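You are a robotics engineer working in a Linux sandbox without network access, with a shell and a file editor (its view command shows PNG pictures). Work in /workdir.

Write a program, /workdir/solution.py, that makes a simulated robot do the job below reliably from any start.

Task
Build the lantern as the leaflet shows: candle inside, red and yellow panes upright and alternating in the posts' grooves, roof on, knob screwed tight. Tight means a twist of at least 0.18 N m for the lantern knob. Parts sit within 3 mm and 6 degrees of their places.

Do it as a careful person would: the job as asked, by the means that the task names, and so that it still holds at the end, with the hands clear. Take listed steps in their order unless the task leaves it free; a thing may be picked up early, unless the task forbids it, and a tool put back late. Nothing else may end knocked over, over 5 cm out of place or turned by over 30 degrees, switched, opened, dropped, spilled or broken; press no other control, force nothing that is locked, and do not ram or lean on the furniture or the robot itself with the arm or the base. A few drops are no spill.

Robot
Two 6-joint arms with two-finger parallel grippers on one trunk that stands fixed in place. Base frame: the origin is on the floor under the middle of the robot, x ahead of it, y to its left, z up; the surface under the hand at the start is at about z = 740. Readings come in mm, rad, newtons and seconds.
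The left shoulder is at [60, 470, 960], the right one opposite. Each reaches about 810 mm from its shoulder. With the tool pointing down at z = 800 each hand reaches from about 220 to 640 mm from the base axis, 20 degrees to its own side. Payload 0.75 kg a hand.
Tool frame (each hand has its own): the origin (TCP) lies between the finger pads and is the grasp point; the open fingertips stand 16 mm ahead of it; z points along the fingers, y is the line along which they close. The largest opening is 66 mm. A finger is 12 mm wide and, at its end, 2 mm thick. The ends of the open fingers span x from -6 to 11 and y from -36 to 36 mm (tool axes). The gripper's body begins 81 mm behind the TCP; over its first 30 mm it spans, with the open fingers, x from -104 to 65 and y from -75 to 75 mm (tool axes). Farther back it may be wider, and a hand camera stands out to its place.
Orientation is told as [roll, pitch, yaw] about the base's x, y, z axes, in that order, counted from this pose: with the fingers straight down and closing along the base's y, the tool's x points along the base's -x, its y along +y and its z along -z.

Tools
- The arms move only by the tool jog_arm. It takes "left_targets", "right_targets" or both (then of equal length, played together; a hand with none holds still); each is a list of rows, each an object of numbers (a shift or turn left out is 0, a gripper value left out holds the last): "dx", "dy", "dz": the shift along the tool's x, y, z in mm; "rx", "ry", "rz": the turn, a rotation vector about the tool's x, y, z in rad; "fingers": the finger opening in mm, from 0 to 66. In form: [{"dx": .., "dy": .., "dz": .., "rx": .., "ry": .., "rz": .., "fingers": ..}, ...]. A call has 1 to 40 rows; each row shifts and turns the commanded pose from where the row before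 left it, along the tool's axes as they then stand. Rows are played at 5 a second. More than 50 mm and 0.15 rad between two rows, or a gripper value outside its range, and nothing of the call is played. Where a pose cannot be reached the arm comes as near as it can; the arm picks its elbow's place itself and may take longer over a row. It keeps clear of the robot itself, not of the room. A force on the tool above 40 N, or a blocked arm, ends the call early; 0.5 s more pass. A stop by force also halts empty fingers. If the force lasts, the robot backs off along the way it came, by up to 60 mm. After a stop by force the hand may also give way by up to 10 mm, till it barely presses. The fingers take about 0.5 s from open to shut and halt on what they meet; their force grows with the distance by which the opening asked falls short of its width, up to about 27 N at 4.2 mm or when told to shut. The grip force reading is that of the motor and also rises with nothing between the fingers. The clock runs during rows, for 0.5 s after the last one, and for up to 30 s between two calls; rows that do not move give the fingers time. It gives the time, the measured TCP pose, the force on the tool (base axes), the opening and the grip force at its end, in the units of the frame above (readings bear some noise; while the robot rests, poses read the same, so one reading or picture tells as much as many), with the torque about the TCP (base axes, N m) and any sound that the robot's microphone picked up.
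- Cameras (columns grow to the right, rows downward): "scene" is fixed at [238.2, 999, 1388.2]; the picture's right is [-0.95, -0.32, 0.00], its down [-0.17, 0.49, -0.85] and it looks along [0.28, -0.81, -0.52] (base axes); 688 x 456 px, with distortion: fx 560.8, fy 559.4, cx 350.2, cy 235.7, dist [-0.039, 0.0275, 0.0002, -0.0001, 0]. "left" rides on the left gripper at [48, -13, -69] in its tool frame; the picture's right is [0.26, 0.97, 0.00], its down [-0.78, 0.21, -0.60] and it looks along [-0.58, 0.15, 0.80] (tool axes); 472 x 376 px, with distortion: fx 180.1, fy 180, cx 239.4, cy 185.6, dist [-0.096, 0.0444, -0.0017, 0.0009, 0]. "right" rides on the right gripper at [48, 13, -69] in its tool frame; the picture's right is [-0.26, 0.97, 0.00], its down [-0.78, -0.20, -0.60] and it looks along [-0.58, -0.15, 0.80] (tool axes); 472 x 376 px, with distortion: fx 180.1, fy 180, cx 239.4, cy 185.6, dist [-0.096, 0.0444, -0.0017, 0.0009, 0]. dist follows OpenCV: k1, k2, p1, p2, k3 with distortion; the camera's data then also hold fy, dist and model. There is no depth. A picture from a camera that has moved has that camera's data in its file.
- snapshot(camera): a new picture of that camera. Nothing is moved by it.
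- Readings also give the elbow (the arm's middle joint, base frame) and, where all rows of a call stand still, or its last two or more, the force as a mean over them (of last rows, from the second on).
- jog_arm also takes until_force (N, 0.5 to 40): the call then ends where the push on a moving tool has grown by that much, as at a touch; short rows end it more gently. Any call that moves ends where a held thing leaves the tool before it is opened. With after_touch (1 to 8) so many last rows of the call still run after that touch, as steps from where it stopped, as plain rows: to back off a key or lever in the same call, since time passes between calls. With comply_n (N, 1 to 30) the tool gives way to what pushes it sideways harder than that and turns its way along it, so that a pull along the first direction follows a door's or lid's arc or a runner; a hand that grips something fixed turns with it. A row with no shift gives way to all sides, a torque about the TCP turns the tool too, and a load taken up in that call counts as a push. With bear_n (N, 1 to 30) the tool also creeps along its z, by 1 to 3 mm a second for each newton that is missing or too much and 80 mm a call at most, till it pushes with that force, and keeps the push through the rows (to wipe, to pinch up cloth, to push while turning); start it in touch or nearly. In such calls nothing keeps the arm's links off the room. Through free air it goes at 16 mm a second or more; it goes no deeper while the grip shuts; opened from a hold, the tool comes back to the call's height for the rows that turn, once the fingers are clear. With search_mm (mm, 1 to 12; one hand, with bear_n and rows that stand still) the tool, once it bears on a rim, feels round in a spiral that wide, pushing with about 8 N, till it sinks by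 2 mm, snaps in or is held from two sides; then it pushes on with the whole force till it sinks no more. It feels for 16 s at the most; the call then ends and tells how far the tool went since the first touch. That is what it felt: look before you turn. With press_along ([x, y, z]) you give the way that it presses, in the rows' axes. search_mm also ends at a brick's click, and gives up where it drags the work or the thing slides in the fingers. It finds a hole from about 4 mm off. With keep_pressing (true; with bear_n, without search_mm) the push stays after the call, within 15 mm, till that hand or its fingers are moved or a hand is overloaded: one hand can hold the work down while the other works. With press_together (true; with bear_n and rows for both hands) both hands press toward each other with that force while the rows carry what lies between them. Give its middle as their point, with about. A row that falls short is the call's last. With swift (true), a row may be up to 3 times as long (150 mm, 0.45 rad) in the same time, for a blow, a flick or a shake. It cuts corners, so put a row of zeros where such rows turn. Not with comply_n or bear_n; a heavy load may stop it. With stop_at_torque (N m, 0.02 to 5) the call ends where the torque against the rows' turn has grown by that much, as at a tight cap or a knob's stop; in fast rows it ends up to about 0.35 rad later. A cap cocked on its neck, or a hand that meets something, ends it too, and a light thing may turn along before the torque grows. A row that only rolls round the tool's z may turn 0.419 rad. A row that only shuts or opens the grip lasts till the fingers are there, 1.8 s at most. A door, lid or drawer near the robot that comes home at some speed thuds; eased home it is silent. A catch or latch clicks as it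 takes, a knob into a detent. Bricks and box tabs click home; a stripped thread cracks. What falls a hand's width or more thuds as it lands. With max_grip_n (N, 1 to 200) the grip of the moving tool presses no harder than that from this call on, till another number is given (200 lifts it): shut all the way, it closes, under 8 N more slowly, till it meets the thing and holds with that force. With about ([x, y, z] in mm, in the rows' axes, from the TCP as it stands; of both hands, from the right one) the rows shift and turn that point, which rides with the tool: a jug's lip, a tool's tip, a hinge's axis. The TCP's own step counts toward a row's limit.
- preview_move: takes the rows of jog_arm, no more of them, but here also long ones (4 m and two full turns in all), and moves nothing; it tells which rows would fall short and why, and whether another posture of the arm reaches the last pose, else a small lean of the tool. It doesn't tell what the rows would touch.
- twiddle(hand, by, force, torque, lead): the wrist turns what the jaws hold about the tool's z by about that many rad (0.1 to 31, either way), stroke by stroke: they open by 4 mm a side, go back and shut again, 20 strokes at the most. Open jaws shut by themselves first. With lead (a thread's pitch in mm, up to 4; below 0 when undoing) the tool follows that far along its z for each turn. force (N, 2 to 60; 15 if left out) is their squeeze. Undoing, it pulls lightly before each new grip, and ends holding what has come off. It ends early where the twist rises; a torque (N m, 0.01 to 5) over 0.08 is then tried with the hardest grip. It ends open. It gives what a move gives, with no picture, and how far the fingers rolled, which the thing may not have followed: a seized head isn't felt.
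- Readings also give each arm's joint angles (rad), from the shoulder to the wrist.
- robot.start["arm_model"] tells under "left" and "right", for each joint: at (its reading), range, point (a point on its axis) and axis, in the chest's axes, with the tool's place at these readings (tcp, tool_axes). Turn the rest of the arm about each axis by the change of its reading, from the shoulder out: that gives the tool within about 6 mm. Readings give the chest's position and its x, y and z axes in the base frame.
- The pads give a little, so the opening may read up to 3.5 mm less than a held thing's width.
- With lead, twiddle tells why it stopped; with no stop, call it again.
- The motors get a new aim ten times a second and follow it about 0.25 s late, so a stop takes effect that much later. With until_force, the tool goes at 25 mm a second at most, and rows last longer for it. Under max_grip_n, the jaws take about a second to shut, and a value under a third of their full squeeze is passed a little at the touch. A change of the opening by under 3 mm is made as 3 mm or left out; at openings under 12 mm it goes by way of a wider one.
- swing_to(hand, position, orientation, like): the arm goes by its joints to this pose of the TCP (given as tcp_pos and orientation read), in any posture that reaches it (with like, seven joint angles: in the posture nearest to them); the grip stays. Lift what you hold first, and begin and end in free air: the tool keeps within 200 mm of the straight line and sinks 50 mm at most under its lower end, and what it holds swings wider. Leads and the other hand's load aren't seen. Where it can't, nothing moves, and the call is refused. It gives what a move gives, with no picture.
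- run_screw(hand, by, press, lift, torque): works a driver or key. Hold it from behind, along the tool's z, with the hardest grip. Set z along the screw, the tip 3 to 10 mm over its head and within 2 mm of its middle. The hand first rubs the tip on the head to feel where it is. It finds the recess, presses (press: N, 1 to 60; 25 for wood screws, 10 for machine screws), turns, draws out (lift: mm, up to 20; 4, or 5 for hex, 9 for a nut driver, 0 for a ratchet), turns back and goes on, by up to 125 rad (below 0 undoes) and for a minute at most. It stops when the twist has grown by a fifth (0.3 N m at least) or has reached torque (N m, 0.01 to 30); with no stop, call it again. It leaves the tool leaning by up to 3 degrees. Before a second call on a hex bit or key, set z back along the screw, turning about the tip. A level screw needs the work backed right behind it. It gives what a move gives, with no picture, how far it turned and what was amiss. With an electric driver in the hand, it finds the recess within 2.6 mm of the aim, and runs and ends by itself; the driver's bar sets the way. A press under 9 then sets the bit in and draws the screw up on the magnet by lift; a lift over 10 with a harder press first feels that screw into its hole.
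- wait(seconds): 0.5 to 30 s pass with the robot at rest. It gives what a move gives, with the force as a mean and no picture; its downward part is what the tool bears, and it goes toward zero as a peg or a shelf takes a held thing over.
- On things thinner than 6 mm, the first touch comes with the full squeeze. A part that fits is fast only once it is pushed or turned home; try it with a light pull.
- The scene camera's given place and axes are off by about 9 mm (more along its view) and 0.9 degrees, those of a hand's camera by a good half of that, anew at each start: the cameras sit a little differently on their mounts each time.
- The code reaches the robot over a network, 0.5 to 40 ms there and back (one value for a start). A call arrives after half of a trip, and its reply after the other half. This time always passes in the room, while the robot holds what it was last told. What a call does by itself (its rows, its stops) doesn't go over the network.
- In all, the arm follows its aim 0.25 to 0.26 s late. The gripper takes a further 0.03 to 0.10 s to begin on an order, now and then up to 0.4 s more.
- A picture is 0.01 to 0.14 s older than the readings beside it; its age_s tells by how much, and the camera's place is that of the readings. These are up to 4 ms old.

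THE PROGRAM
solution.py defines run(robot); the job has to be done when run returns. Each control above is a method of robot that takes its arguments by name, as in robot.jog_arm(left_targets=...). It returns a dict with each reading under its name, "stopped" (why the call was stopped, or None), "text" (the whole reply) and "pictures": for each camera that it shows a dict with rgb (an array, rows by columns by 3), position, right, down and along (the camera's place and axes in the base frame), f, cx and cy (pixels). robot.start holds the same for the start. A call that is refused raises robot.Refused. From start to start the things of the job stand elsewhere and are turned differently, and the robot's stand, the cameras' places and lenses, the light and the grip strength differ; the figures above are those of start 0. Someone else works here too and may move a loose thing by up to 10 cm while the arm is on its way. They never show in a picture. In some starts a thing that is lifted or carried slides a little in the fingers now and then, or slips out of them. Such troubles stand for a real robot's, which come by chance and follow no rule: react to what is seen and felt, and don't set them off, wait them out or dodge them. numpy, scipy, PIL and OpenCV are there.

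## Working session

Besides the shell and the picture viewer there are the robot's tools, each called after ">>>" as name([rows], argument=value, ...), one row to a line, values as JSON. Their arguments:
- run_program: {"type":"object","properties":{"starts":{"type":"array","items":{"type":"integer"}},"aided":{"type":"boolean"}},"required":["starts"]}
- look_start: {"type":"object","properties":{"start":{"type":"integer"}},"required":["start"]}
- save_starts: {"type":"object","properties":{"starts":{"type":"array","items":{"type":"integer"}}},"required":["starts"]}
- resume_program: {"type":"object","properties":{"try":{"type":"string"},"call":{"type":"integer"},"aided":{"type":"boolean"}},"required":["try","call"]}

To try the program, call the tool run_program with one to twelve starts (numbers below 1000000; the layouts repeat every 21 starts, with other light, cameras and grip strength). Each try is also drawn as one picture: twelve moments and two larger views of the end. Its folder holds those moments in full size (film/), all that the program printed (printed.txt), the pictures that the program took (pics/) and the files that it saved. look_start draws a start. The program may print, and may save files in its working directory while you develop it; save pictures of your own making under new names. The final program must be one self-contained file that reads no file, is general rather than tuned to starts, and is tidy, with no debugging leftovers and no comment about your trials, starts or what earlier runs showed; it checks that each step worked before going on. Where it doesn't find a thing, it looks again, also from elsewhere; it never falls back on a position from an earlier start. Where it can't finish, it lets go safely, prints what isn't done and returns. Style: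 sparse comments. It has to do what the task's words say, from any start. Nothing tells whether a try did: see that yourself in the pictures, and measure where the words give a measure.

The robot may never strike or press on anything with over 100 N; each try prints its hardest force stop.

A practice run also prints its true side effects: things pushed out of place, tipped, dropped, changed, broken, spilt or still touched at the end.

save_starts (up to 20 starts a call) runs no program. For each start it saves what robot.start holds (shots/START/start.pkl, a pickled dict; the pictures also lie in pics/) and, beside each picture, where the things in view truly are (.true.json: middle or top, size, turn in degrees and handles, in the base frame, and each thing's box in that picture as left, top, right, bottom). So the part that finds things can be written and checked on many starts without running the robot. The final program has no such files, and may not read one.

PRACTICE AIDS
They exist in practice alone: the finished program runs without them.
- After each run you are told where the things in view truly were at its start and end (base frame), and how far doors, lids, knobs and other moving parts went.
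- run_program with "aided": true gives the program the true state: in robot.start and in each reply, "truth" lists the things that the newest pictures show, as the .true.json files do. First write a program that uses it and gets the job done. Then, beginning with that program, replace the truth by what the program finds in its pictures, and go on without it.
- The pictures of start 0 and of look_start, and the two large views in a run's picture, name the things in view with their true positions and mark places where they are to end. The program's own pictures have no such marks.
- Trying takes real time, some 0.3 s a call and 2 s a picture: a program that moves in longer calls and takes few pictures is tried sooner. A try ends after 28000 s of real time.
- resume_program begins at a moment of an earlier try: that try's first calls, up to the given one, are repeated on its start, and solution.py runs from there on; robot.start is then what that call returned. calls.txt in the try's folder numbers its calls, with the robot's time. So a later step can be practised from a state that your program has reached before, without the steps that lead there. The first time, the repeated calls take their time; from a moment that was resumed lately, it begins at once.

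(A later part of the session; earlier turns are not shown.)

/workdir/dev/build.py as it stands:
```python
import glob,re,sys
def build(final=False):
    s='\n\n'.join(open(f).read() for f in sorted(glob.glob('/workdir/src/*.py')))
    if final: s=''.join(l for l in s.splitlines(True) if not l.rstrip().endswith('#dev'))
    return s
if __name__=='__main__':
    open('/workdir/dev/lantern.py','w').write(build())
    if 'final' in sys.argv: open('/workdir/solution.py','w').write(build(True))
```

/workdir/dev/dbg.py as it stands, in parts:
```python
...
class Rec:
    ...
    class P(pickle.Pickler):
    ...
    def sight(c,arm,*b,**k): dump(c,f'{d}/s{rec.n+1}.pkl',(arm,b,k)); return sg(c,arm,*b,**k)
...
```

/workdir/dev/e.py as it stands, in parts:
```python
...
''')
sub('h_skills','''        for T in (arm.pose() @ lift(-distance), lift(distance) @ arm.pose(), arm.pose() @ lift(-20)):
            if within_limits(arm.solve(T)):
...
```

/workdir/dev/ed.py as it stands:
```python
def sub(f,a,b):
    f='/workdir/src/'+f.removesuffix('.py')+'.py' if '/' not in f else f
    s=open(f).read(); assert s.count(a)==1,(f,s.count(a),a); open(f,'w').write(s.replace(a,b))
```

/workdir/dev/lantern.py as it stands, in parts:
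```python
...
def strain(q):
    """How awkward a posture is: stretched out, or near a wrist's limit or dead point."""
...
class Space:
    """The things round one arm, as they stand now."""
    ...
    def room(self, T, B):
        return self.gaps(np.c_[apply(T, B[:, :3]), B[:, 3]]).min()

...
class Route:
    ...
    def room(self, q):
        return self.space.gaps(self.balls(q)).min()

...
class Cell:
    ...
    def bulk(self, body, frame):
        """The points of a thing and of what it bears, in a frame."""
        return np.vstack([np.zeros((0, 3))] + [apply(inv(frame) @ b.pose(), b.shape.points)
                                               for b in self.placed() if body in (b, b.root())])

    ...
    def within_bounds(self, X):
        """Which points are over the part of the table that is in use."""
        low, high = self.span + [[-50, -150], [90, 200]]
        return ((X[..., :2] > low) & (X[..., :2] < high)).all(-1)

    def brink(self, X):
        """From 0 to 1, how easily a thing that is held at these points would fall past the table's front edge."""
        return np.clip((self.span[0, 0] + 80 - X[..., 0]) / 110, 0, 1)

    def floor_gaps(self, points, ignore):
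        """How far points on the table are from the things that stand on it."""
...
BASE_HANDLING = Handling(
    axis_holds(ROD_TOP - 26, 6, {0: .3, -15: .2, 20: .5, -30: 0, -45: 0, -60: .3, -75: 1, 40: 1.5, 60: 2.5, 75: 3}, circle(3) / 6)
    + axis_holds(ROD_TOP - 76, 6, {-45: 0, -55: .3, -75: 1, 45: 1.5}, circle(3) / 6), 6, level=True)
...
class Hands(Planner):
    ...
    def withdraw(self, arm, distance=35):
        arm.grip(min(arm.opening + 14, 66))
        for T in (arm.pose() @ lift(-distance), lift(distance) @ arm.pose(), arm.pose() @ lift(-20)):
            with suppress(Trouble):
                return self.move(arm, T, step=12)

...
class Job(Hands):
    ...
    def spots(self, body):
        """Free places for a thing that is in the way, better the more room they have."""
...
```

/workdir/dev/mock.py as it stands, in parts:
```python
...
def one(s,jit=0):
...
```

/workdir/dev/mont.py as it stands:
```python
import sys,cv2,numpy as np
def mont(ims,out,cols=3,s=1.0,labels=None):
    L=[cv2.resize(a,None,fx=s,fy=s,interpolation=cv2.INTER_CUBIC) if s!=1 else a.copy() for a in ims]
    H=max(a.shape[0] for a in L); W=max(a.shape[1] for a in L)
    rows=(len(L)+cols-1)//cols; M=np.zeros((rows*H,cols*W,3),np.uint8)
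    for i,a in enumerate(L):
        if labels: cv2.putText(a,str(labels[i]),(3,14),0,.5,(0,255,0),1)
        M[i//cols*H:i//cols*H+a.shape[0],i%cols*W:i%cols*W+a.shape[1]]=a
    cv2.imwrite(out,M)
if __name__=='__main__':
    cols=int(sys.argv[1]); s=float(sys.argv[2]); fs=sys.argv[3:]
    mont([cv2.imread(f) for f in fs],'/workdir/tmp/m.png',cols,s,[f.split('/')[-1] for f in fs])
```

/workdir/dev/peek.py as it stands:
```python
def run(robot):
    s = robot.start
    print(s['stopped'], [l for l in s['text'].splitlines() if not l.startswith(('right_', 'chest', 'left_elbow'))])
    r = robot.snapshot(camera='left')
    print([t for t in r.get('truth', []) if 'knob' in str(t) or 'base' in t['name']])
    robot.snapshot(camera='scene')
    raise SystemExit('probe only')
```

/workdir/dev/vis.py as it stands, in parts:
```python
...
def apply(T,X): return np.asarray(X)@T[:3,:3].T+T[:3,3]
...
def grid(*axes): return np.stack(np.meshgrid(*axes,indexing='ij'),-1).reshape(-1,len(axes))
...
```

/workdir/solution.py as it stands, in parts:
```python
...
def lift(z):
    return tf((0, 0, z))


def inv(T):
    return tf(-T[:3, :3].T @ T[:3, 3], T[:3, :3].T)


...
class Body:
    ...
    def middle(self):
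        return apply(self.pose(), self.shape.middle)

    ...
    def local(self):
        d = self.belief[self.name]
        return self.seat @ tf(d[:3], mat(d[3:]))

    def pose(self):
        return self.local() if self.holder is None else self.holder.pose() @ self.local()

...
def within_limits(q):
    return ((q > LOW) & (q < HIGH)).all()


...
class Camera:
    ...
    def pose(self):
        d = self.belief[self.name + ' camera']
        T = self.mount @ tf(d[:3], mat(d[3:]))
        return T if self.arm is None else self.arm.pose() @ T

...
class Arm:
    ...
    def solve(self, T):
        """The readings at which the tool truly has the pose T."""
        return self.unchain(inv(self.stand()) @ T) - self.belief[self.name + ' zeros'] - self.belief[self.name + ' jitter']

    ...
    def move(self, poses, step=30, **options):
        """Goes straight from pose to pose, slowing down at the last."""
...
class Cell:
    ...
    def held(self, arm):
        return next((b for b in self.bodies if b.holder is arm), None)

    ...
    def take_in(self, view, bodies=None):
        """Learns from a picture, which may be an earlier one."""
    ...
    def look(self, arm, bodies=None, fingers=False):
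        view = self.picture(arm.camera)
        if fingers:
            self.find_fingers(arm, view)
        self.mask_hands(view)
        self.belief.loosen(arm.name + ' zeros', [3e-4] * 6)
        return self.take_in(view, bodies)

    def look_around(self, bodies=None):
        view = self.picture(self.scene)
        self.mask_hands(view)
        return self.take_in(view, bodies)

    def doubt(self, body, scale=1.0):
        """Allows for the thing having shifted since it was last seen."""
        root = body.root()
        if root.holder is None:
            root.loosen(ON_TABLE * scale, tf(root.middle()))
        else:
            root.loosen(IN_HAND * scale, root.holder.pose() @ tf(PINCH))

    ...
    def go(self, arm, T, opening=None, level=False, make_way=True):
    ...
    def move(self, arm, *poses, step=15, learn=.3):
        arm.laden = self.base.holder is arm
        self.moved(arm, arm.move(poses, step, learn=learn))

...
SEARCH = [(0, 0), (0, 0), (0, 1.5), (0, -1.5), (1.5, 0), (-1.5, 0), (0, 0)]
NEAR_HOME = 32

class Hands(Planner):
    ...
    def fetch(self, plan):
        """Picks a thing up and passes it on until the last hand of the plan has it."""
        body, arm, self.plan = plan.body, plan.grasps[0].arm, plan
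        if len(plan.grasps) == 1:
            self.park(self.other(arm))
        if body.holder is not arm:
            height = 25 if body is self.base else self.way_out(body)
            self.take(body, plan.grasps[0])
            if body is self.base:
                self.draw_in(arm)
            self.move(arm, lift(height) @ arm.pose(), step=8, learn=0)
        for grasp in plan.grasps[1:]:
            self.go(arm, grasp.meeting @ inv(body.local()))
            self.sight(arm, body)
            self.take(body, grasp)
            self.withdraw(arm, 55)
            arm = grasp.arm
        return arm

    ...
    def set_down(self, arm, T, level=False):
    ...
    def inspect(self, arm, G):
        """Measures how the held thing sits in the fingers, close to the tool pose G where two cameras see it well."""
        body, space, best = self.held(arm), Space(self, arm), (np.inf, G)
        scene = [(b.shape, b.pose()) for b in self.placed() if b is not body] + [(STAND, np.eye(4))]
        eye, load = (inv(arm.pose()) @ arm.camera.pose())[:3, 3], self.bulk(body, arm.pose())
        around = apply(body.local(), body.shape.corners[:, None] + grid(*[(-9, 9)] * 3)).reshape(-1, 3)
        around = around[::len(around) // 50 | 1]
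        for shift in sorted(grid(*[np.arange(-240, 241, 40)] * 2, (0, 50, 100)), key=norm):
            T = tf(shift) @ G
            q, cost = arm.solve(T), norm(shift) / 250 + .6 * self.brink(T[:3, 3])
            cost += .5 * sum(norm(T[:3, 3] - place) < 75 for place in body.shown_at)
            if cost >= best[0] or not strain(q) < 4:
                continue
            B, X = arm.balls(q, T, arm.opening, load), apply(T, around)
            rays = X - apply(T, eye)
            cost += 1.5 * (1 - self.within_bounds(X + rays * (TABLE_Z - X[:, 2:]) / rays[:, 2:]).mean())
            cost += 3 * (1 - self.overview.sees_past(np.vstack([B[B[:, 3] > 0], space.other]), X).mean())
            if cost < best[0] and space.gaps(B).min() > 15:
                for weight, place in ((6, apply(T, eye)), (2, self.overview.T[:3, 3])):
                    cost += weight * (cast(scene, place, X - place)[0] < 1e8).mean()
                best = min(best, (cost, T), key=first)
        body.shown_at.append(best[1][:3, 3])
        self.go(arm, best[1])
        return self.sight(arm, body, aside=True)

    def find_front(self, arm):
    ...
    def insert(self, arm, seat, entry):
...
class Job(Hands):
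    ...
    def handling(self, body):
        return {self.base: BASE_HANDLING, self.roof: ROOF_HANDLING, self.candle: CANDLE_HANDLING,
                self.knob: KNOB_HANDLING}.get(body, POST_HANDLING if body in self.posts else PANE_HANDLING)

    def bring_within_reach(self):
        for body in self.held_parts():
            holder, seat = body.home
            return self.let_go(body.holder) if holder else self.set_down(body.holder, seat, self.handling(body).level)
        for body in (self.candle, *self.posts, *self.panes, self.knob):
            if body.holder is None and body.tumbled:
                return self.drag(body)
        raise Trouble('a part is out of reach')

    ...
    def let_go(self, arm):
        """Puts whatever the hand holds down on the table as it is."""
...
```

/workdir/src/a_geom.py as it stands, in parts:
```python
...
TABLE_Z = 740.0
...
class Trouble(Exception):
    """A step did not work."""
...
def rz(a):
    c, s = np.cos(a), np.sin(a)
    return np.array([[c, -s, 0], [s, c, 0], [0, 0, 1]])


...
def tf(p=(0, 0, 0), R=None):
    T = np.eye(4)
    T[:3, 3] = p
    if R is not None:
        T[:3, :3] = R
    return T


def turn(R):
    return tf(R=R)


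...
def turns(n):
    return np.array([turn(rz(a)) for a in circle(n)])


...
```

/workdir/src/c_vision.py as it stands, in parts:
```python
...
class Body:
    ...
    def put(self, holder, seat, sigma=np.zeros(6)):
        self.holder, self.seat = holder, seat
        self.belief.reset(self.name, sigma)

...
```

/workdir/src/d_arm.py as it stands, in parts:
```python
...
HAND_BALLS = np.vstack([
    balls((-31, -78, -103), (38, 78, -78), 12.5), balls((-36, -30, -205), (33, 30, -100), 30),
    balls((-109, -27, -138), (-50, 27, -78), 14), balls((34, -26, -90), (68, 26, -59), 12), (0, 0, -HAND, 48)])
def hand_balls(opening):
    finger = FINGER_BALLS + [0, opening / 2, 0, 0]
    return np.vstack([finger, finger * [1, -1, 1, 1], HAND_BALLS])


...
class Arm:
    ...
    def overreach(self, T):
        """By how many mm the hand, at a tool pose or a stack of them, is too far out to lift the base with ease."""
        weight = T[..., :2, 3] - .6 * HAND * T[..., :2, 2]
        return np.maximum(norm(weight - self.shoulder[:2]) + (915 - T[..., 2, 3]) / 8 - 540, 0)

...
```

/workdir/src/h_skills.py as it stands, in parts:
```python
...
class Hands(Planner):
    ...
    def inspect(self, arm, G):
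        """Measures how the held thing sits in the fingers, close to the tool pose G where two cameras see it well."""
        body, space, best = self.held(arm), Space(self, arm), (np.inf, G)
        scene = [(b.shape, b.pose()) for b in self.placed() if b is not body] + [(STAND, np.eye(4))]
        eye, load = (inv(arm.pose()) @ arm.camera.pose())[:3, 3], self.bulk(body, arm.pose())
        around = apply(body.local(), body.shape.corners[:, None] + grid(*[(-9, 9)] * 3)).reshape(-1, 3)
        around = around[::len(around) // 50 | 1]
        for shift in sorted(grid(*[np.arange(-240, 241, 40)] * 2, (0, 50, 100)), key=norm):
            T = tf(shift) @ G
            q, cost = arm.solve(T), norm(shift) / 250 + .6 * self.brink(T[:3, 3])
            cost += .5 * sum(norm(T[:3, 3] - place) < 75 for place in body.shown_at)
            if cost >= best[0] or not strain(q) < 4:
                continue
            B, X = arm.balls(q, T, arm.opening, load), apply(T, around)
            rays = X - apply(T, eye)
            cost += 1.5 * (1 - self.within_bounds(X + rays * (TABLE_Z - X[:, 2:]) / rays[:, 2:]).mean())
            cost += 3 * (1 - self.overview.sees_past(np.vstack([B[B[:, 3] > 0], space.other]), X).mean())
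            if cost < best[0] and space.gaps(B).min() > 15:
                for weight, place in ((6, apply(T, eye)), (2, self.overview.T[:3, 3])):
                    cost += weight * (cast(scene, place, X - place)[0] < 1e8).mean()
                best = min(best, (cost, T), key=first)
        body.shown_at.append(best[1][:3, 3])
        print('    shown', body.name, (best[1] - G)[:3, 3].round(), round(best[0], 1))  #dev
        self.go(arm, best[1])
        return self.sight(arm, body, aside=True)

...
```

View /workdir/runs/049_start62/film.png

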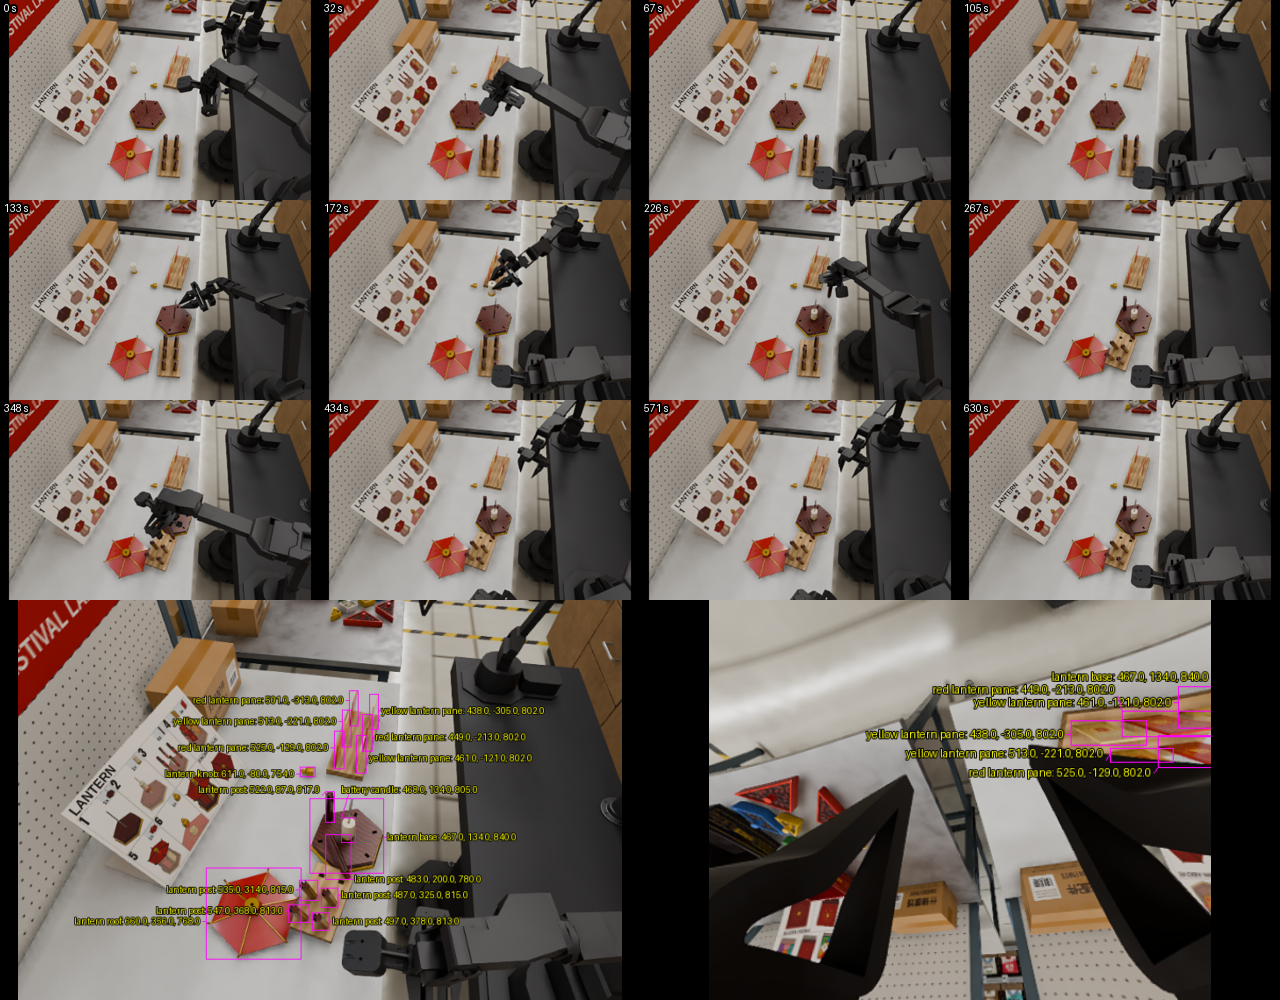

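```bash
cd /workdir && sed "s/if 'knob' in str(t) or 'base' in t\['name'\]/if 'post' in t['name']/; s/print(\[t for t in/print([(t['name'][-6:],t['centre'],t['yaw'],t['tilt']) for t in/" dev/peek.py > solution.py; cat solution.py; cat src/b_shapes.py | sed -n 1,50p
```

```text
def run(robot):
    s = robot.start
    print(s['stopped'], [l for l in s['text'].splitlines() if not l.startswith(('right_', 'chest', 'left_elbow'))])
    r = robot.snapshot(camera='left')
    print([(t['name'][-6:],t['centre'],t['yaw'],t['tilt']) for t in r.get('truth', []) if 'post' in t['name']])
    robot.snapshot(camera='scene')
    raise SystemExit('probe only')
# ---------------------------------------------------------------- the parts

# Colours are relative to the white of the table; ANY stands for one that cannot be foreseen.
WOOD, GOLD, RED, PINE = (.5, .26, .22), (.82, .6, .15), (.8, .16, .1), (.9, .73, .5)
YELLOW, STEEL = (1.05, .85, .42), (.7, .68, .65)
BLACK, GREY, ANY = (.05, .03, .03), (.2, .19, .18), (np.nan,) * 3

DECK, ROD_TOP, POST_RING = 29.0, 200.0, 72.0
TENON, POST_TOP = 14.0, 112.0
PANE_WIDTH, PANE_HEIGHT = 62.0, 108.0
CANDLE_HEIGHT, ROOF_HEIGHT = 70.0, 56.0


def lathe(colour, *profile, sides=16, lid=None):
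    return [Solid(ring(r0, sides), z0, z1, colour, top=ring(r1, sides), smooth=True, lid=lid)
            for (r0, z0), (r1, z1) in zip(profile, profile[1:])]


BASE = Shape(
    Solid(ring(100, 6), 0, 5.9, GOLD), Solid(ring(92.9, 6), 5.9, DECK, WOOD),
    *lathe(STEEL, (3, DECK), (3, ROD_TOP), sides=12),
    *[Solid(rect(11.7, 7.6, POST_RING), DECK - 1, DECK + .02, BLACK, at=turn(rz(a))) for a in circle(6)])
ROOF = Shape(
    Solid(ring(104, 6), 9, 12, RED), Solid(ring(104, 6), 12, 38, RED, top=ring(17, 6)),
    *lathe(ANY, (17, 33), (17, ROOF_HEIGHT), sides=24, lid=GOLD),
    *[Solid(rect(14, 5, 105), 3, 16, GOLD, at=turn(rz(a)), mute=True) for a in circle(6)])
POST_RACK = Shape(Solid(rect(100.2, 170), 0, 22.3, PINE))
PANE_RACK = Shape(Solid(rect(270.2, 110), 0, 20.3, PINE))
POST = Shape(*[Solid(section, 0, POST_TOP, WOOD) for section in (
    [(9, -5.2), (9, 5.2), (0, 10.4), (0, -10.4)], [(0, 10.4), (-2.8, 8.8), (0, 4)], [(0, -4), (-2.8, -8.8), (0, -10.4)],
    [(-3.7, -2.5), (-3.7, 2.5), (-6.2, 6.8), (-9, 5.2), (-9, -5.2), (-6.2, -6.8)],
    [(0, -4.6), (0, 4.6), (-3.8, 2.5), (-3.8, -2.5)])],
    Solid(rect(11, 7), 2 - TENON, 0, WOOD), Solid(rect(7.5, 3.5), -TENON, 2 - TENON, WOOD, top=rect(11, 7)))
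PANES = {colour: Shape(Solid(rect(PANE_WIDTH, 3), 0, PANE_HEIGHT, colour)) for colour in (RED, YELLOW, ANY)}
CANDLE, LYING_CANDLE = [Shape(
    *lathe(GOLD, (16.8, 0), (16.8, 15.2)), *lathe(side, (16.2, 15.2), (16.2, CANDLE_HEIGHT), lid=lid),
    *lathe(GREY, (3.7, CANDLE_HEIGHT - 1), (3.7, CANDLE_HEIGHT + .02), sides=12))
    for side, lid in (((1.13, 1.06, .95), (1.15, 1.12, 1.08)), ((1.3, 1.24, 1.15), (.85, .78, .68)))]
KNOB = Shape(*lathe(GOLD, (13.8, 0), (13.8, 18.2), (6.4, 25.5), (7.8, 32), (.6, 40.4)),
             *lathe(BLACK, (3.6, -.02), (3.6, 1), sides=12))
STAND = Shape(Solid(rect(400, 1400, -6), 0, 843, ANY),
              *[Solid(rect(260, 220, 45, y), 843, 895, ANY) for y in (470, -470)])


def finger_section(side, x0, x1, y0, y1):
    return rect(x1 - x0, y1 - y0, (x0 + x1) / 2, side * (y0 + y1) / 2)


FINGERTIPS = {side: Shape(
    Solid(finger_section(side, -12, 14.4, 3, 14.8), -14, 16, GREY, top=finger_section(side, -1.4, 8.5, .1, 1.6)),
```

>>> resume_program(try="049_start62", call=111, aided=true)

```text
start 62: the program crashed; ended at 254 s after 2 calls; force stops 0; side effects: lantern post2 is still touched; picture: runs/050_start62/film.png
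truly, at the start (base frame, mm): lantern base middle [610.0, 122.0, 840.0], turned 3.0 degrees; battery candle middle [752.0, -183.0, 775.0], turned -67.0 degrees; lantern post middle [433.0, 392.0, 811.0], turned -176.0 degrees; lantern post middle [437.0, 337.0, 811.0], turned -176.0 degrees; lantern post middle [441.0, 282.0, 811.0], turned -176.0 degrees; lantern post middle [483.0, 396.0, 811.0], turned -176.0 degrees; lantern post middle [487.0, 341.0, 811.0], turned -176.0 degrees; lantern post middle [491.0, 286.0, 811.0], turned -176.0 degrees; yellow lantern pane middle [461.0, -121.0, 802.0], turned -97.0 degrees; red lantern pane middle [449.0, -213.0, 802.0], turned -97.0 degrees; yellow lantern pane middle [438.0, -305.0, 802.0], turned -97.0 degrees; red lantern pane middle [525.0, -129.0, 802.0], turned -97.0 degrees; yellow lantern pane middle [513.0, -221.0, 802.0], turned -97.0 degrees; red lantern pane middle [501.0, -313.0, 802.0], turned -97.0 degrees; lantern roof middle [639.0, 361.0, 768.0], turned 87.0 degrees; lantern knob middle [611.0, -80.0, 754.0], turned 4.0 degrees
truly, at the end (base frame, mm): lantern base middle [467.0, 134.0, 840.0], turned 19.0 degrees; battery candle middle [468.0, 134.0, 805.0], turned -46.0 degrees; lantern post middle [433.0, 392.0, 811.0], turned -176.0 degrees; lantern post middle [437.0, 337.0, 811.0], turned -176.0 degrees; lantern post middle [441.0, 283.0, 818.0], turned -176.0 degrees; lantern post middle [483.0, 396.0, 811.0], turned -176.0 degrees; lantern post middle [487.0, 341.0, 811.0], turned -176.0 degrees; lantern post middle [522.0, 87.0, 817.0], turned -40.0 degrees; yellow lantern pane middle [461.0, -121.0, 802.0], turned -97.0 degrees; red lantern pane middle [449.0, -213.0, 802.0],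 turned -97.0 degrees; yellow lantern pane middle [438.0, -305.0, 802.0], turned -97.0 degrees; red lantern pane middle [525.0, -129.0, 802.0], turned -97.0 degrees; yellow lantern pane middle [513.0, -221.0, 802.0], turned -97.0 degrees; red lantern pane middle [501.0, -313.0, 802.0], turned -97.0 degrees; lantern roof middle [639.0, 361.0, 768.0], turned 87.0 degrees; lantern knob middle [611.0, -80.0, 754.0], turned 4.0 degrees
None ['time: 254.1', 'left_tcp_pos: [442.7, 280.6, 889.2]', 'left_orientation: [-0.017, -0.279, 1.628]', 'left_wrist_force: [-0.9, 0.3, -5.5]', 'left_moment: [-0.04, -0.16, 0.04]', 'left_grip_width: 17.2', 'left_grip_force: 22.4', 'left_joint angles: [0.569, 0.438, 0.0, 1.564, -0.244, 1.3, 2.278]', "left joints allow a turn about the tool's z of: [5.236, -0.698]"]
[('n post', [433.0, 392.0, 811.0], -176.0, 0), ('n post', [437.0, 337.0, 811.0], -176.0, 0), ('n post', [441.0, 283.0, 818.0], -176.0, 0), ('n post', [483.0, 396.0, 811.0], -176.0, 0), ('n post', [487.0, 341.0, 811.0], -176.0, 0), ('n post', [522.0, 87.0, 817.0], -40.0, 0)]
probe only
```

```bash
cd /workdir && cp dev/final_049.py solution.py; P=runs/050_start62/pics; ls $P; python3 dev/mont.py 1 1.6 $(ls $P/*left.png | tail -1)
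```

```text
139_left.json
139_left.png
140_scene.json
140_scene.png
```

View /workdir/tmp/m.png

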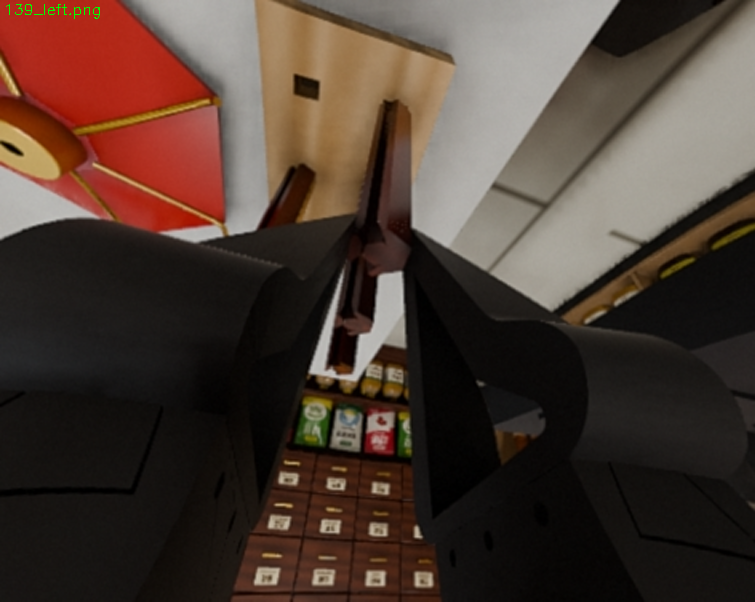

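```bash
cd /workdir; python3 - <<'EOF'
import sys; sys.path.insert(0,'dev')
from ed import sub
sub('h_skills','NEAR_HOME = 32','NEAR_HOME = 55')
sub('h_skills','''            self.move(arm, lift(height) @ arm.pose(), step=8, learn=0)
''','''            self.move(arm, lift(height) @ arm.pose(), step=8, learn=0)
            if body in self.posts + self.panes and within_limits(arm.solve(lift(20) @ arm.pose())):
                self.move(arm, lift(20) @ arm.pose(), step=8, learn=0)
            slide_test(self, arm, 'lift')  #dev
''')
sub('h_skills','''        self.go(arm, best[1])
''','''        self.go(arm, best[1])
        slide_test(self, arm, 'insp')  #dev
''')
sub('h_skills','''            self.go(arm, grasp.meeting @ inv(body.local()))
''','''            self.go(arm, grasp.meeting @ inv(body.local()))
            slide_test(self, arm, 'meet')  #dev
''')
sub('i_job','''            holder, seat = body.home
            return self.let_go(body.holder) if holder else self.set_down(body.holder, seat, self.handling(body).level)
''','''            holder, seat = body.home
            self.mishaps[body] += 1
            if holder or self.mishaps[body] % 2 == 0:
                return self.let_go(body.holder)
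            return self.set_down(body.holder, seat, self.handling(body).level)
''')
open('dev/dbg.py','a').write('''
def slide_test(c,arm,tag):
    if not hasattr(c.robot,'snapshot'): return
    body=c.held(arm); b=c.belief; views=[c.look_around([]),c.look(arm,[])]; x,P,seat=b.x,b.P,body.seat; z0=body.middle()[2]; out=[]
    for drop in (-16,-8,0,8,16):
        b.x,b.P=x.copy(),P.copy(); body.seat=inv(arm.pose())@lift(-drop)@arm.pose()@seat; c.doubt(body,2); o=[]
        for v in views:
            c.take_in(v); o.append((round(body.fit,2),body.points))
        out.append((o,round(z0-body.middle()[2],1)))
    b.x,b.P,body.seat=x,P,seat
    print('SLIDE',tag,body.name.split()[0],body.grasp.hold.tilt,repr(out).replace('np.float64',''))
LN.slide_test=slide_test
''')
EOF
python3 dev/build.py; cp dev/probe.py solution.py; cd dev; python3 mock.py 7 | cut -c1-400
```

```text
7 ok cpu33 move680s | site [386. 125.] cost 3.9 now inf [] base:4.4/r-45 site skim 48.0 1.0 [-30. -40.   0.] 129.0 site [386. 125.] cost -5.6 now 0.4 [] candle:1.4/r-48 pane:7.3/r-60>l22 knob:6.8/r-128>l0
```

>>> run_program(starts=[62,91])

```text
start 62: the program ran to its end; ended at 1319 s after 670 calls; force stops 0; side effects: none; picture: runs/051_start62/film.png
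truly, at the start (base frame, mm): lantern base middle [610.0, 122.0, 840.0], turned 3.0 degrees; battery candle middle [752.0, -183.0, 775.0], turned -67.0 degrees; lantern post middle [433.0, 392.0, 811.0], turned -176.0 degrees; lantern post middle [437.0, 337.0, 811.0], turned -176.0 degrees; lantern post middle [441.0, 282.0, 811.0], turned -176.0 degrees; lantern post middle [483.0, 396.0, 811.0], turned -176.0 degrees; lantern post middle [487.0, 341.0, 811.0], turned -176.0 degrees; lantern post middle [491.0, 286.0, 811.0], turned -176.0 degrees; yellow lantern pane middle [461.0, -121.0, 802.0], turned -97.0 degrees; red lantern pane middle [449.0, -213.0, 802.0], turned -97.0 degrees; yellow lantern pane middle [438.0, -305.0, 802.0], turned -97.0 degrees; red lantern pane middle [525.0, -129.0, 802.0], turned -97.0 degrees; yellow lantern pane middle [513.0, -221.0, 802.0], turned -97.0 degrees; red lantern pane middle [501.0, -313.0, 802.0], turned -97.0 degrees; lantern roof middle [639.0, 361.0, 768.0], turned 87.0 degrees; lantern knob middle [611.0, -80.0, 754.0], turned 4.0 degrees
truly, at the end (base frame, mm): lantern base middle [464.0, 132.0, 840.0], turned 15.0 degrees; lantern post middle [413.0, 183.0, 817.0], turned 134.0 degrees; lantern post middle [533.0, 151.0, 817.0], turned 15.0 degrees; lantern post middle [482.0, 202.0, 817.0], turned 75.0 degrees; yellow lantern pane middle [507.0, 177.0, 824.0], turned -44.0 degrees; red lantern pane middle [448.0, 192.0, 824.0], turned -165.0 degrees; lantern roof middle [464.0, 133.0, 900.0], turned 75.0 degrees; lantern knob middle [464.0, 132.0, 948.0], turned -84.0 degrees; post holder middle [462.0, 339.0, 752.0], turned -86.0 degrees
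  TROUBLE 485 the pane 3 is not where it was @mount_pane/fit/insert
  TROUBLE 501 the roof is not where it was @mount_roof/fit/insert/push_home/go/moved
END n=670 t=1319.1 cpu=262

start 91: the program ran to its end; ended at 1186 s after 604 calls; force stops 0; side effects: none; picture: runs/051_start91/film.png
truly, at the start (base frame, mm): lantern base middle [632.0, -113.0, 840.0], turned 81.0 degrees; battery candle middle [342.0, -133.0, 775.0], turned 167.0 degrees; lantern post middle [359.0, 394.0, 811.0], turned 176.0 degrees; lantern post middle [355.0, 339.0, 811.0], turned 176.0 degrees; lantern post middle [352.0, 284.0, 811.0], turned 176.0 degrees; lantern post middle [409.0, 390.0, 811.0], turned 176.0 degrees; lantern post middle [405.0, 335.0, 811.0], turned 176.0 degrees; lantern post middle [402.0, 280.0, 811.0], turned 176.0 degrees; yellow lantern pane middle [404.0, -50.0, 802.0], turned -92.0 degrees; red lantern pane middle [401.0, -143.0, 802.0], turned -92.0 degrees; yellow lantern pane middle [399.0, -236.0, 802.0], turned -92.0 degrees; red lantern pane middle [468.0, -52.0, 802.0], turned -92.0 degrees; yellow lantern pane middle [465.0, -145.0, 802.0], turned -92.0 degrees; red lantern pane middle [463.0, -238.0, 802.0], turned -92.0 degrees; lantern roof middle [606.0, 158.0, 768.0], turned -103.0 degrees; lantern knob middle [595.0, -351.0, 754.0], turned 68.0 degrees
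truly, at the end (base frame, mm): lantern base middle [377.0, 128.0, 840.0], turned 80.0 degrees; lantern post middle [309.0, 104.0, 817.0], turned -160.0 degrees; lantern post middle [390.0, 198.0, 817.0], turned 78.0 degrees; lantern post middle [323.0, 175.0, 817.0], turned 138.0 degrees; yellow lantern pane middle [316.0, 139.0, 824.0], turned 79.0 degrees; red lantern pane middle [357.0, 187.0, 824.0], turned -160.0 degrees; lantern roof middle [377.0, 128.0, 900.0], turned -101.0 degrees; lantern knob middle [377.0, 128.0, 948.0], turned -146.0 degrees; post holder middle [380.0, 337.0, 752.0], turned -94.0 degrees
END n=604 t=1186.4 cpu=223
```

```bash
cd /workdir; cat > dev/sl.py <<'EOF'
import sys,re
for r in sys.argv[1:]:
    for l in open(f'/workdir/runs/{r}/out.txt'):
        if l.startswith('SLIDE'):
            w=l.split(None,4); out=eval(w[4])
            if w[1]=='lift' or w[2] not in('post','pane') or True:
                print(w[1][0],w[2][:2],w[3].rjust(3),' '.join(f'{int(o[0][0]*100) if o[0][1]>=10 else "-"}/{int(o[1][0]*100)}:{d:.0f}' for o,d in out))
EOF
python3 dev/sl.py 051_start62 | paste - - | column -t -s$'\t' | cut -c1-130; grep -m12 "site\|fetch\|slid \|TROUBLE" runs/051_start91/out.txt | head -6; grep -B3 -A6 "TROUBLE 501" runs/051_start62/out.txt | cut -c1-120
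```

```text
site [375. 125.] cost 3.9 now inf []
fetch base 4.3 r-45 [375. 125. 740.]
site skim 47.0 0.0 [-30. -40.   0.] 129.0
   slid [ 1.1 -0.4 -1.4 -0.3 -0.1 -1.5] 0.8973520151833279
site [375. 127.] cost -5.7 now 0.3 []
fetch candle 1.4 r-48 [375. 127. 769.]
   shut n=497 t=1007 err=[-0.1  0.8  0.7] w=33.2
SLIDE lift roof 15 [([((0.9), 165), ((0.99), 211)], (0.5)), ([((1.0), 165), ((0.99), 211)], (0.6)), ([((1.0), 163), ((0.
   STOP 501 jog_arm stopped in row 5 (left hand): the held thing left the tool; the commanded pose is now the measured o
  TROUBLE 501 the roof is not where it was @mount_roof/fit/insert/push_home/go/moved
    spot roof 0.74@[629. 359.] 0.73@[629. 358.] 0.62@[628. 358.]
    spot roof 0.73@[631. 358.] 0.73@[631. 359.] 0.63@[631. 358.]
    watch base:0.94/484 roof:0.91/276 knob:1.00/27 post r:0.88/91 pane r:0.96/139 []
STEP mount_roof call 509
fetch roof 0.4 l15 [461. 133. 872.]
   shut n=516 t=1037 err=[-1.5 -0.7  0.1] w=33.2bash: column: command not found
```

```bash
cd /workdir && python3 dev/sl.py 051_start62
```

```text
l ba -55 33/10:-16 32/11:-8 83/28:20 85/14:23 88/31:27
l ca  60 92/26:-5 93/76:0 93/78:0 93/78:0 89/16:7
l po -15 100/100:-7 100/100:-6 100/100:-2 100/100:1 81/95:19
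i po -15 100/100:-5 95/100:-3 100/100:-1 100/100:0 100/100:2
l po  15 93/80:-12 100/94:-2 100/98:-2 100/67:10 100/64:14
i po  15 100/99:-8 100/100:-4 100/97:0 100/97:4 100/97:8
l po   0 -/68:-14 -/70:-7 -/80:1 -/85:9 82/57:17
i po   0 100/61:-6 100/59:-4 100/71:-2 96/71:1 96/74:3
l po   0 -/86:-15 -/86:-7 -/83:1 -/76:8 -/74:16
i po   0 100/100:-5 100/100:-3 94/100:-1 100/100:0 89/100:3
l po   0 -/74:-14 -/77:-7 -/79:0 -/66:8 -/72:17
i po   0 100/90:-5 100/92:-1 100/80:2 100/81:5 100/81:9
l po   0 -/70:-13 -/76:-6 -/85:2 -/85:9 -/83:17
i po   0 93/72:-3 98/72:-0 100/72:2 100/62:4 100/63:6
l pa  78 91/79:-18 86/80:-6 72/86:-0 71/82:7 70/81:15
m pa  78 32/41:-17 40/68:-7 40/92:-1 36/59:5 24/28:15
i pa -12 74/79:-7 98/84:-4 98/84:-1 100/84:0 100/84:2
l pa -60 96/36:-17 96/86:-3 95/93:0 91/71:4 93/72:16
m pa -60 46/41:-18 50/46:-10 55/63:1 61/51:10 8/31:15
i pa  22 100/84:-8 100/87:-5 100/86:-2 100/87:0 100/85:2
l pa  78 74/48:-11 65/56:-3 56/61:4 49/72:11 40/73:16
m pa  78 54/19:-16 54/65:-8 40/91:-1 22/54:5 0/33:16
i pa -12 86/32:-13 81/33:-6 87/54:3 92/56:8 99/53:12
l pa -60 77/37:-16 79/91:-2 63/92:-1 71/89:4 54/67:7
m pa -60 24/36:-16 66/45:-5 78/85:1 78/66:6 71/45:17
i pa  22 100/96:-8 100/96:-5 100/97:-2 100/96:0 100/96:2
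l pa -60 -/34:-16 -/40:-8 -/49:3 -/85:12 -/76:14
m pa -60 44/31:-16 26/31:-8 36/47:3 14/33:8 17/19:16
i pa  22 59/76:-6 91/76:2 91/84:5 97/84:7 97/81:8
l pa -60 -/59:-13 -/87:-3 -/87:-1 -/71:7 -/46:12
m pa -60 63/40:-12 94/85:-1 95/91:2 95/80:5 94/50:9
i pa  35 -/100:-15 -/100:-7 -/100:-0 -/99:6 76/93:13
l ro  15 90/99:0 100/99:1 100/99:1 100/99:1 100/26:14
l ro  15 76/100:0 90/100:0 95/100:0 99/100:1 100/24:15
l kn -120 -/84:-2 -/88:-2 -/90:-1 -/96:-1 60/51:4
m kn -120 82/16:-13 -/68:-2 -/76:-2 -/42:6 10/37:15
```

```bash
cd /workdir && sed -i '/slide_test(self/d' src/h_skills.py && python3 - <<'EOF'
import sys; sys.path.insert(0,'dev')
from ed import sub
sub('h_skills','return self.sight(arm, body, aside=True)','return self.sight(arm, body, scale=min(len(body.shown_at), 2), aside=True)')
sub('h_skills','''            if body in self.posts + self.panes and within_limits(arm.solve(lift(20) @ arm.pose())):
''','''            if body in self.posts + self.panes and within_limits(arm.solve(lift(20) @ arm.pose())):
                # It has to clear its rack even if it has slid in the fingers.
''')
EOF
python3 dev/build.py; cat > dev/m10.py <<'EOF'
from mock import *
import mock
class R(Fake):
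    def wait(s,**k): return None
mock.Fake=R
Job.recover=lambda c:None
LN.tb=lambda c,t:print('fetch TROUBLE',str(t).replace(' ','_'),'0 x 0 0 900',file=sys.stderr)
ch=Job.choose; n=[0]
def choose(c,bodies,*a,**k): return None if bodies==[c.base] and c.base.holder and n[0]==1 else ch(c,bodies,*a,**k)
sd=Job.set_down
def set_down(c,arm,T,level=False):
    if c.held(arm) is c.base and n[0]<2: n[0]=1; raise Trouble('provoked')
    return sd(c,arm,T,level)
lg=Job.let_go
def let_go(c,arm): lg(c,arm); n[0]=2; print('let go at',c.base.pose()[:3,3].round(),file=sys.stderr)
Job.choose,Job.set_down,Job.let_go=choose,set_down,let_go
ns=Job.next_step
def first_step(c): Job.next_step=ns; return c.build
for s in (7,12):
    n[0]=0; Job.next_step=first_step; one(s)
EOF
cd dev; python3 m10.py 2>&1 | cut -c1-420
```

```text
fetch TROUBLE provoked 0 x 0 0 900
fetch TROUBLE provoked 0 x 0 0 900
let go at [ 602. -153.  765.]
7 ok cpu29 move680s | site [386. 125.] cost 3.9 now inf [] base:4.4/r-45 site skim 48.0 1.0 [-30. -40.   0.] 129.0 site [386. 125.] cost 4.0 now inf [] site [386. 125.] cost 4.0 now inf [] site [386. 125.] cost 4.0 now inf [] base:0.7/r-45 site [386. 125.] cost -5.6 now 0.4 [] candle:1.4/r-48 pane:7.3/r-60>l22 knob:6.8/r-128>l0
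fetch TROUBLE provoked 0 x 0 0 900
fetch TROUBLE provoked 0 x 0 0 900
let go at [453. 169. 741.]
12 ok cpu73 move767s | site [460. 189.] cost 2.1 now inf [] base:3.1/l-55 site skim 48.0 0.0 [-40.  30.   0.] 127.0 site [460. 189.] cost 1.8 now inf [] site [460. 189.] cost 1.8 now inf [] site [453. 169.] cost -4.5 now 1.5 [] candle:7.5/r60 pane:7.0/r78>l0 pane:7.6/r78>l-12 knob:6.1/r-38@661.-313. knob:11.7/r-100>l0
```

```bash
cd /workdir/dev && cat > m11.py <<'EOF'
from mock import *
def set_down(c,arm,T,level=False):
    sp_=Space(c,arm,alone=True)
    for h in (0,-24):
        G=lift(h)@arm.pose(); print('h',h,'strain',strain(arm.solve(G)),arm.solve(G).round(2),'room',sp_.room(G,hand_balls(arm.opening)),file=sys.stderr)
    print('spots',[xy.round() for _,xy in c.spots(c.base)],file=sys.stderr)
    seat=c.base.seat
    for d in (-8,-5,-2,0,2,5,8):
        c.base.seat=seat@turn(rz(np.radians(d))); c.base.grasp.hold.pose=inv(c.base.local())
        G=lift(30)@T@inv(c.base.local()); q=arm.solve(G); p=c.choose([c.base],BASE_HANDLING,c.site@turns(6))
        print(d,q.round(2),strain(q),'over',arm.overreach(G).round(),arm.overreach(arm.pose()).round(),p and p.cost,file=sys.stderr)
    raise Trouble('x')
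Job.set_down=set_down
one(7)
EOF
python3 m11.py 2>&1 | cut -c1-330
```

```text
h 0 strain 1.9683212015966298 [ 0.58  0.59  1.48 -0.47  0.34 -2.54] room 20.83118474854473
h -24 strain 2.762485612902334 [ 0.58  0.63  1.5  -0.56  0.29 -2.45] room -2.872359339959644
spots []
-8 [ 1.22  0.87  0.94 -0.69  0.83 -2.07] 0.41700198071736694 over 64.0 0.0 0.41876059490270284
-5 [ 1.23  0.89  0.89 -0.71  0.89 -2.02] 0.45469416300413473 over 68.0 0.0 0.45469416300413473
-2 [ 1.24  0.92  0.83 -0.72  0.95 -1.99] 0.5748451937473227 over 71.0 0.0 0.5748451937473227
0 [ 1.24  0.95  0.78 -0.72  0.99 -1.97] 0.7285368353499315 over 73.0 0.0 0.7285368353499315
2 [ 1.25  0.97  0.74 -0.72  1.03 -1.95] 0.9643757118512946 over 76.0 0.0 0.9643757118512946
5 [ 1.26  1.01  0.65 -0.73  1.1  -1.93] 1.5449930983261027 over 80.0 0.0 1.5449930983261027
8 [ 1.26  1.07  0.54 -0.73  1.18 -1.93] 2.6070755579989333 over 84.0 0.0 2.6070755579989333
7 FAIL arrange x @shift/set_down cpu4 move18s | site [386. 125.] cost 3.9 now inf [] base:4.4/r-45 site skim 48.0 1.0 [-30. -40.   0.] 129.0
```

```bash
cd /workdir && cat > dev/m12.py <<'EOF'
from mock import *
def stop(c): raise Trouble('x')
Job.mount_candle=stop
def two(s):
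    o=io.StringIO()
    with contextlib.redirect_stdout(o): one(s)
    import re
    r=re.findall(r'skim ([^\]]*\])',o.getvalue())
    if r or 'stop x' not in o.getvalue(): print(s,r,'' if 'stop x' in o.getvalue() else o.getvalue()[:100],flush=True)
if __name__=='__main__':
    from multiprocessing import Pool
    with Pool(2) as p: p.map(two,range(20),1)
EOF
cd dev; python3 m12.py | sort -n > ../tmp/a.txt; cd ..; python3 - <<'EOF'
import sys; sys.path.insert(0,'dev')
from ed import sub
sub('h_skills',"here, grip = self.base.pose(), inv(self.base.local())","here, grip, space = self.base.pose(), inv(self.base.local()), Space(self, arm)")
sub('h_skills','''            on_table = ends[k, 0, 3] > self.span[0, 0] + 45
            if on_table and gaps''','''            free = ends[k, 0, 3] > self.span[0, 0] + 45 and space.room(ends[k] @ grip, HAND_BALLS) > 2
            if free and gaps''')
sub('i_job','''        X = self.bulk(body, np.eye(4))
        for _, xy in [*self.spots(body), (0, X.mean(0)[:2])]:
            G = tf((*(xy - X.mean(0)[:2]), TABLE_Z + 1 - X[:, 2].min())) @ arm.pose()
            if strain(arm.solve(G)) < np.inf and space.room(G, hand_balls(arm.opening)) > 0:
                self.go(arm, lift(30) @ G, level=self.handling(body).level)
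                self.move(arm, G, step=6)
                body.put(None, body.pose())
                return self.withdraw(arm)
''','''        X, level = self.bulk(body, np.eye(4)), self.handling(body).level
        shifts = [xy - X.mean(0)[:2] for _, xy in self.spots(body) if not level]
        for shift in shifts + sorted(grid(*[np.arange(-300, 301, 15)] * 2), key=norm):
            drop = tf((*shift, TABLE_Z + 1 - X[:, 2].min()))
            G, middle = drop @ arm.pose(), apply(drop, X.mean(0))
            on_table = self.within_bounds(middle) and self.brink(middle) < .4
            if (on_table and strain(arm.solve(G)) < np.inf and space.room(G, hand_balls(arm.opening)) > 0
                    and self.floor_gaps(X[:, :2] + shift, []).min() > 5):
                self.go(arm, lift(30) @ G, level=level)
                self.move(arm, lift(-9 * arm.laden) @ G, step=6, learn=0)
                body.put(None, G @ body.local())
                self.doubt(body, 3)
                return self.withdraw(arm)
        raise Trouble(f'there is no place to put the {body.name} down')
''')
EOF
python3 dev/build.py; cd dev; python3 m12.py | sort -n > ../tmp/b.txt; diff ../tmp/a.txt ../tmp/b.txt; wc -l ../tmp/a.txt; python3 m10.py 2>&1 | cut -c1-320
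```

```text
3c3
< 7 ['48.0 1.0 [-30. -40.   0.]'] 
---
> 7 ['48.0 0.0 [-10.   -90.    -0.25]'] 
8 ../tmp/a.txt
fetch TROUBLE provoked 0 x 0 0 900
fetch TROUBLE provoked 0 x 0 0 900
let go at [ 622. -203.  741.]
7 ok cpu29 move701s | site [386. 125.] cost 3.9 now inf [] base:4.4/r-45 site skim 48.0 0.0 [-10.   -90.    -0.25] 129.0 site [386. 125.] cost 4.3 now inf [] site [386. 125.] cost 4.3 now inf [] site [386. 125.] cost 4.3 now inf [] base:2.1/r40 site [386. 125.] cost -5.6 now 0.4 [] candle:1.4/r-48 pane:7.3/r-60>l22 kno
fetch TROUBLE provoked 0 x 0 0 900
fetch TROUBLE provoked 0 x 0 0 900
let go at [595. 142. 741.]
12 ok cpu56 move760s | site [460. 189.] cost 2.1 now inf [] base:3.1/l-55 site skim 48.0 0.0 [-40.  30.   0.] 127.0 site [460. 189.] cost 1.8 now inf [] site [460. 189.] cost 1.8 now inf [] site [460. 189.] cost 1.8 now inf [] base:1.1/l-45 site skim 3.0 0.0 [-10.   0.   0.] 179.0 site [460. 189.] cost -5.2 now 0.8 [] 
```

```bash
cd /workdir && sed -i 's/space.room(ends\[k\] @ grip, HAND_BALLS) > 2/space.room(ends[k] @ grip, HAND_BALLS) > -5/' src/h_skills.py && python3 dev/build.py final && python3 dev/lint.py && cp solution.py dev/final_052.py && cd dev && python3 m12.py | sort -n | diff ../tmp/a.txt -; python3 mock.py 4 10 | cut -c1-60
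```

```text
unused def __len__
unused def __getitem__
unused def __lt__
long []
4 ok cpu32 move710s | site [421. 138.] cost 1.5 now inf [] b
10 ok cpu57 move746s | site [471. 284.] cost 0.8 now 3.8 [] 
```

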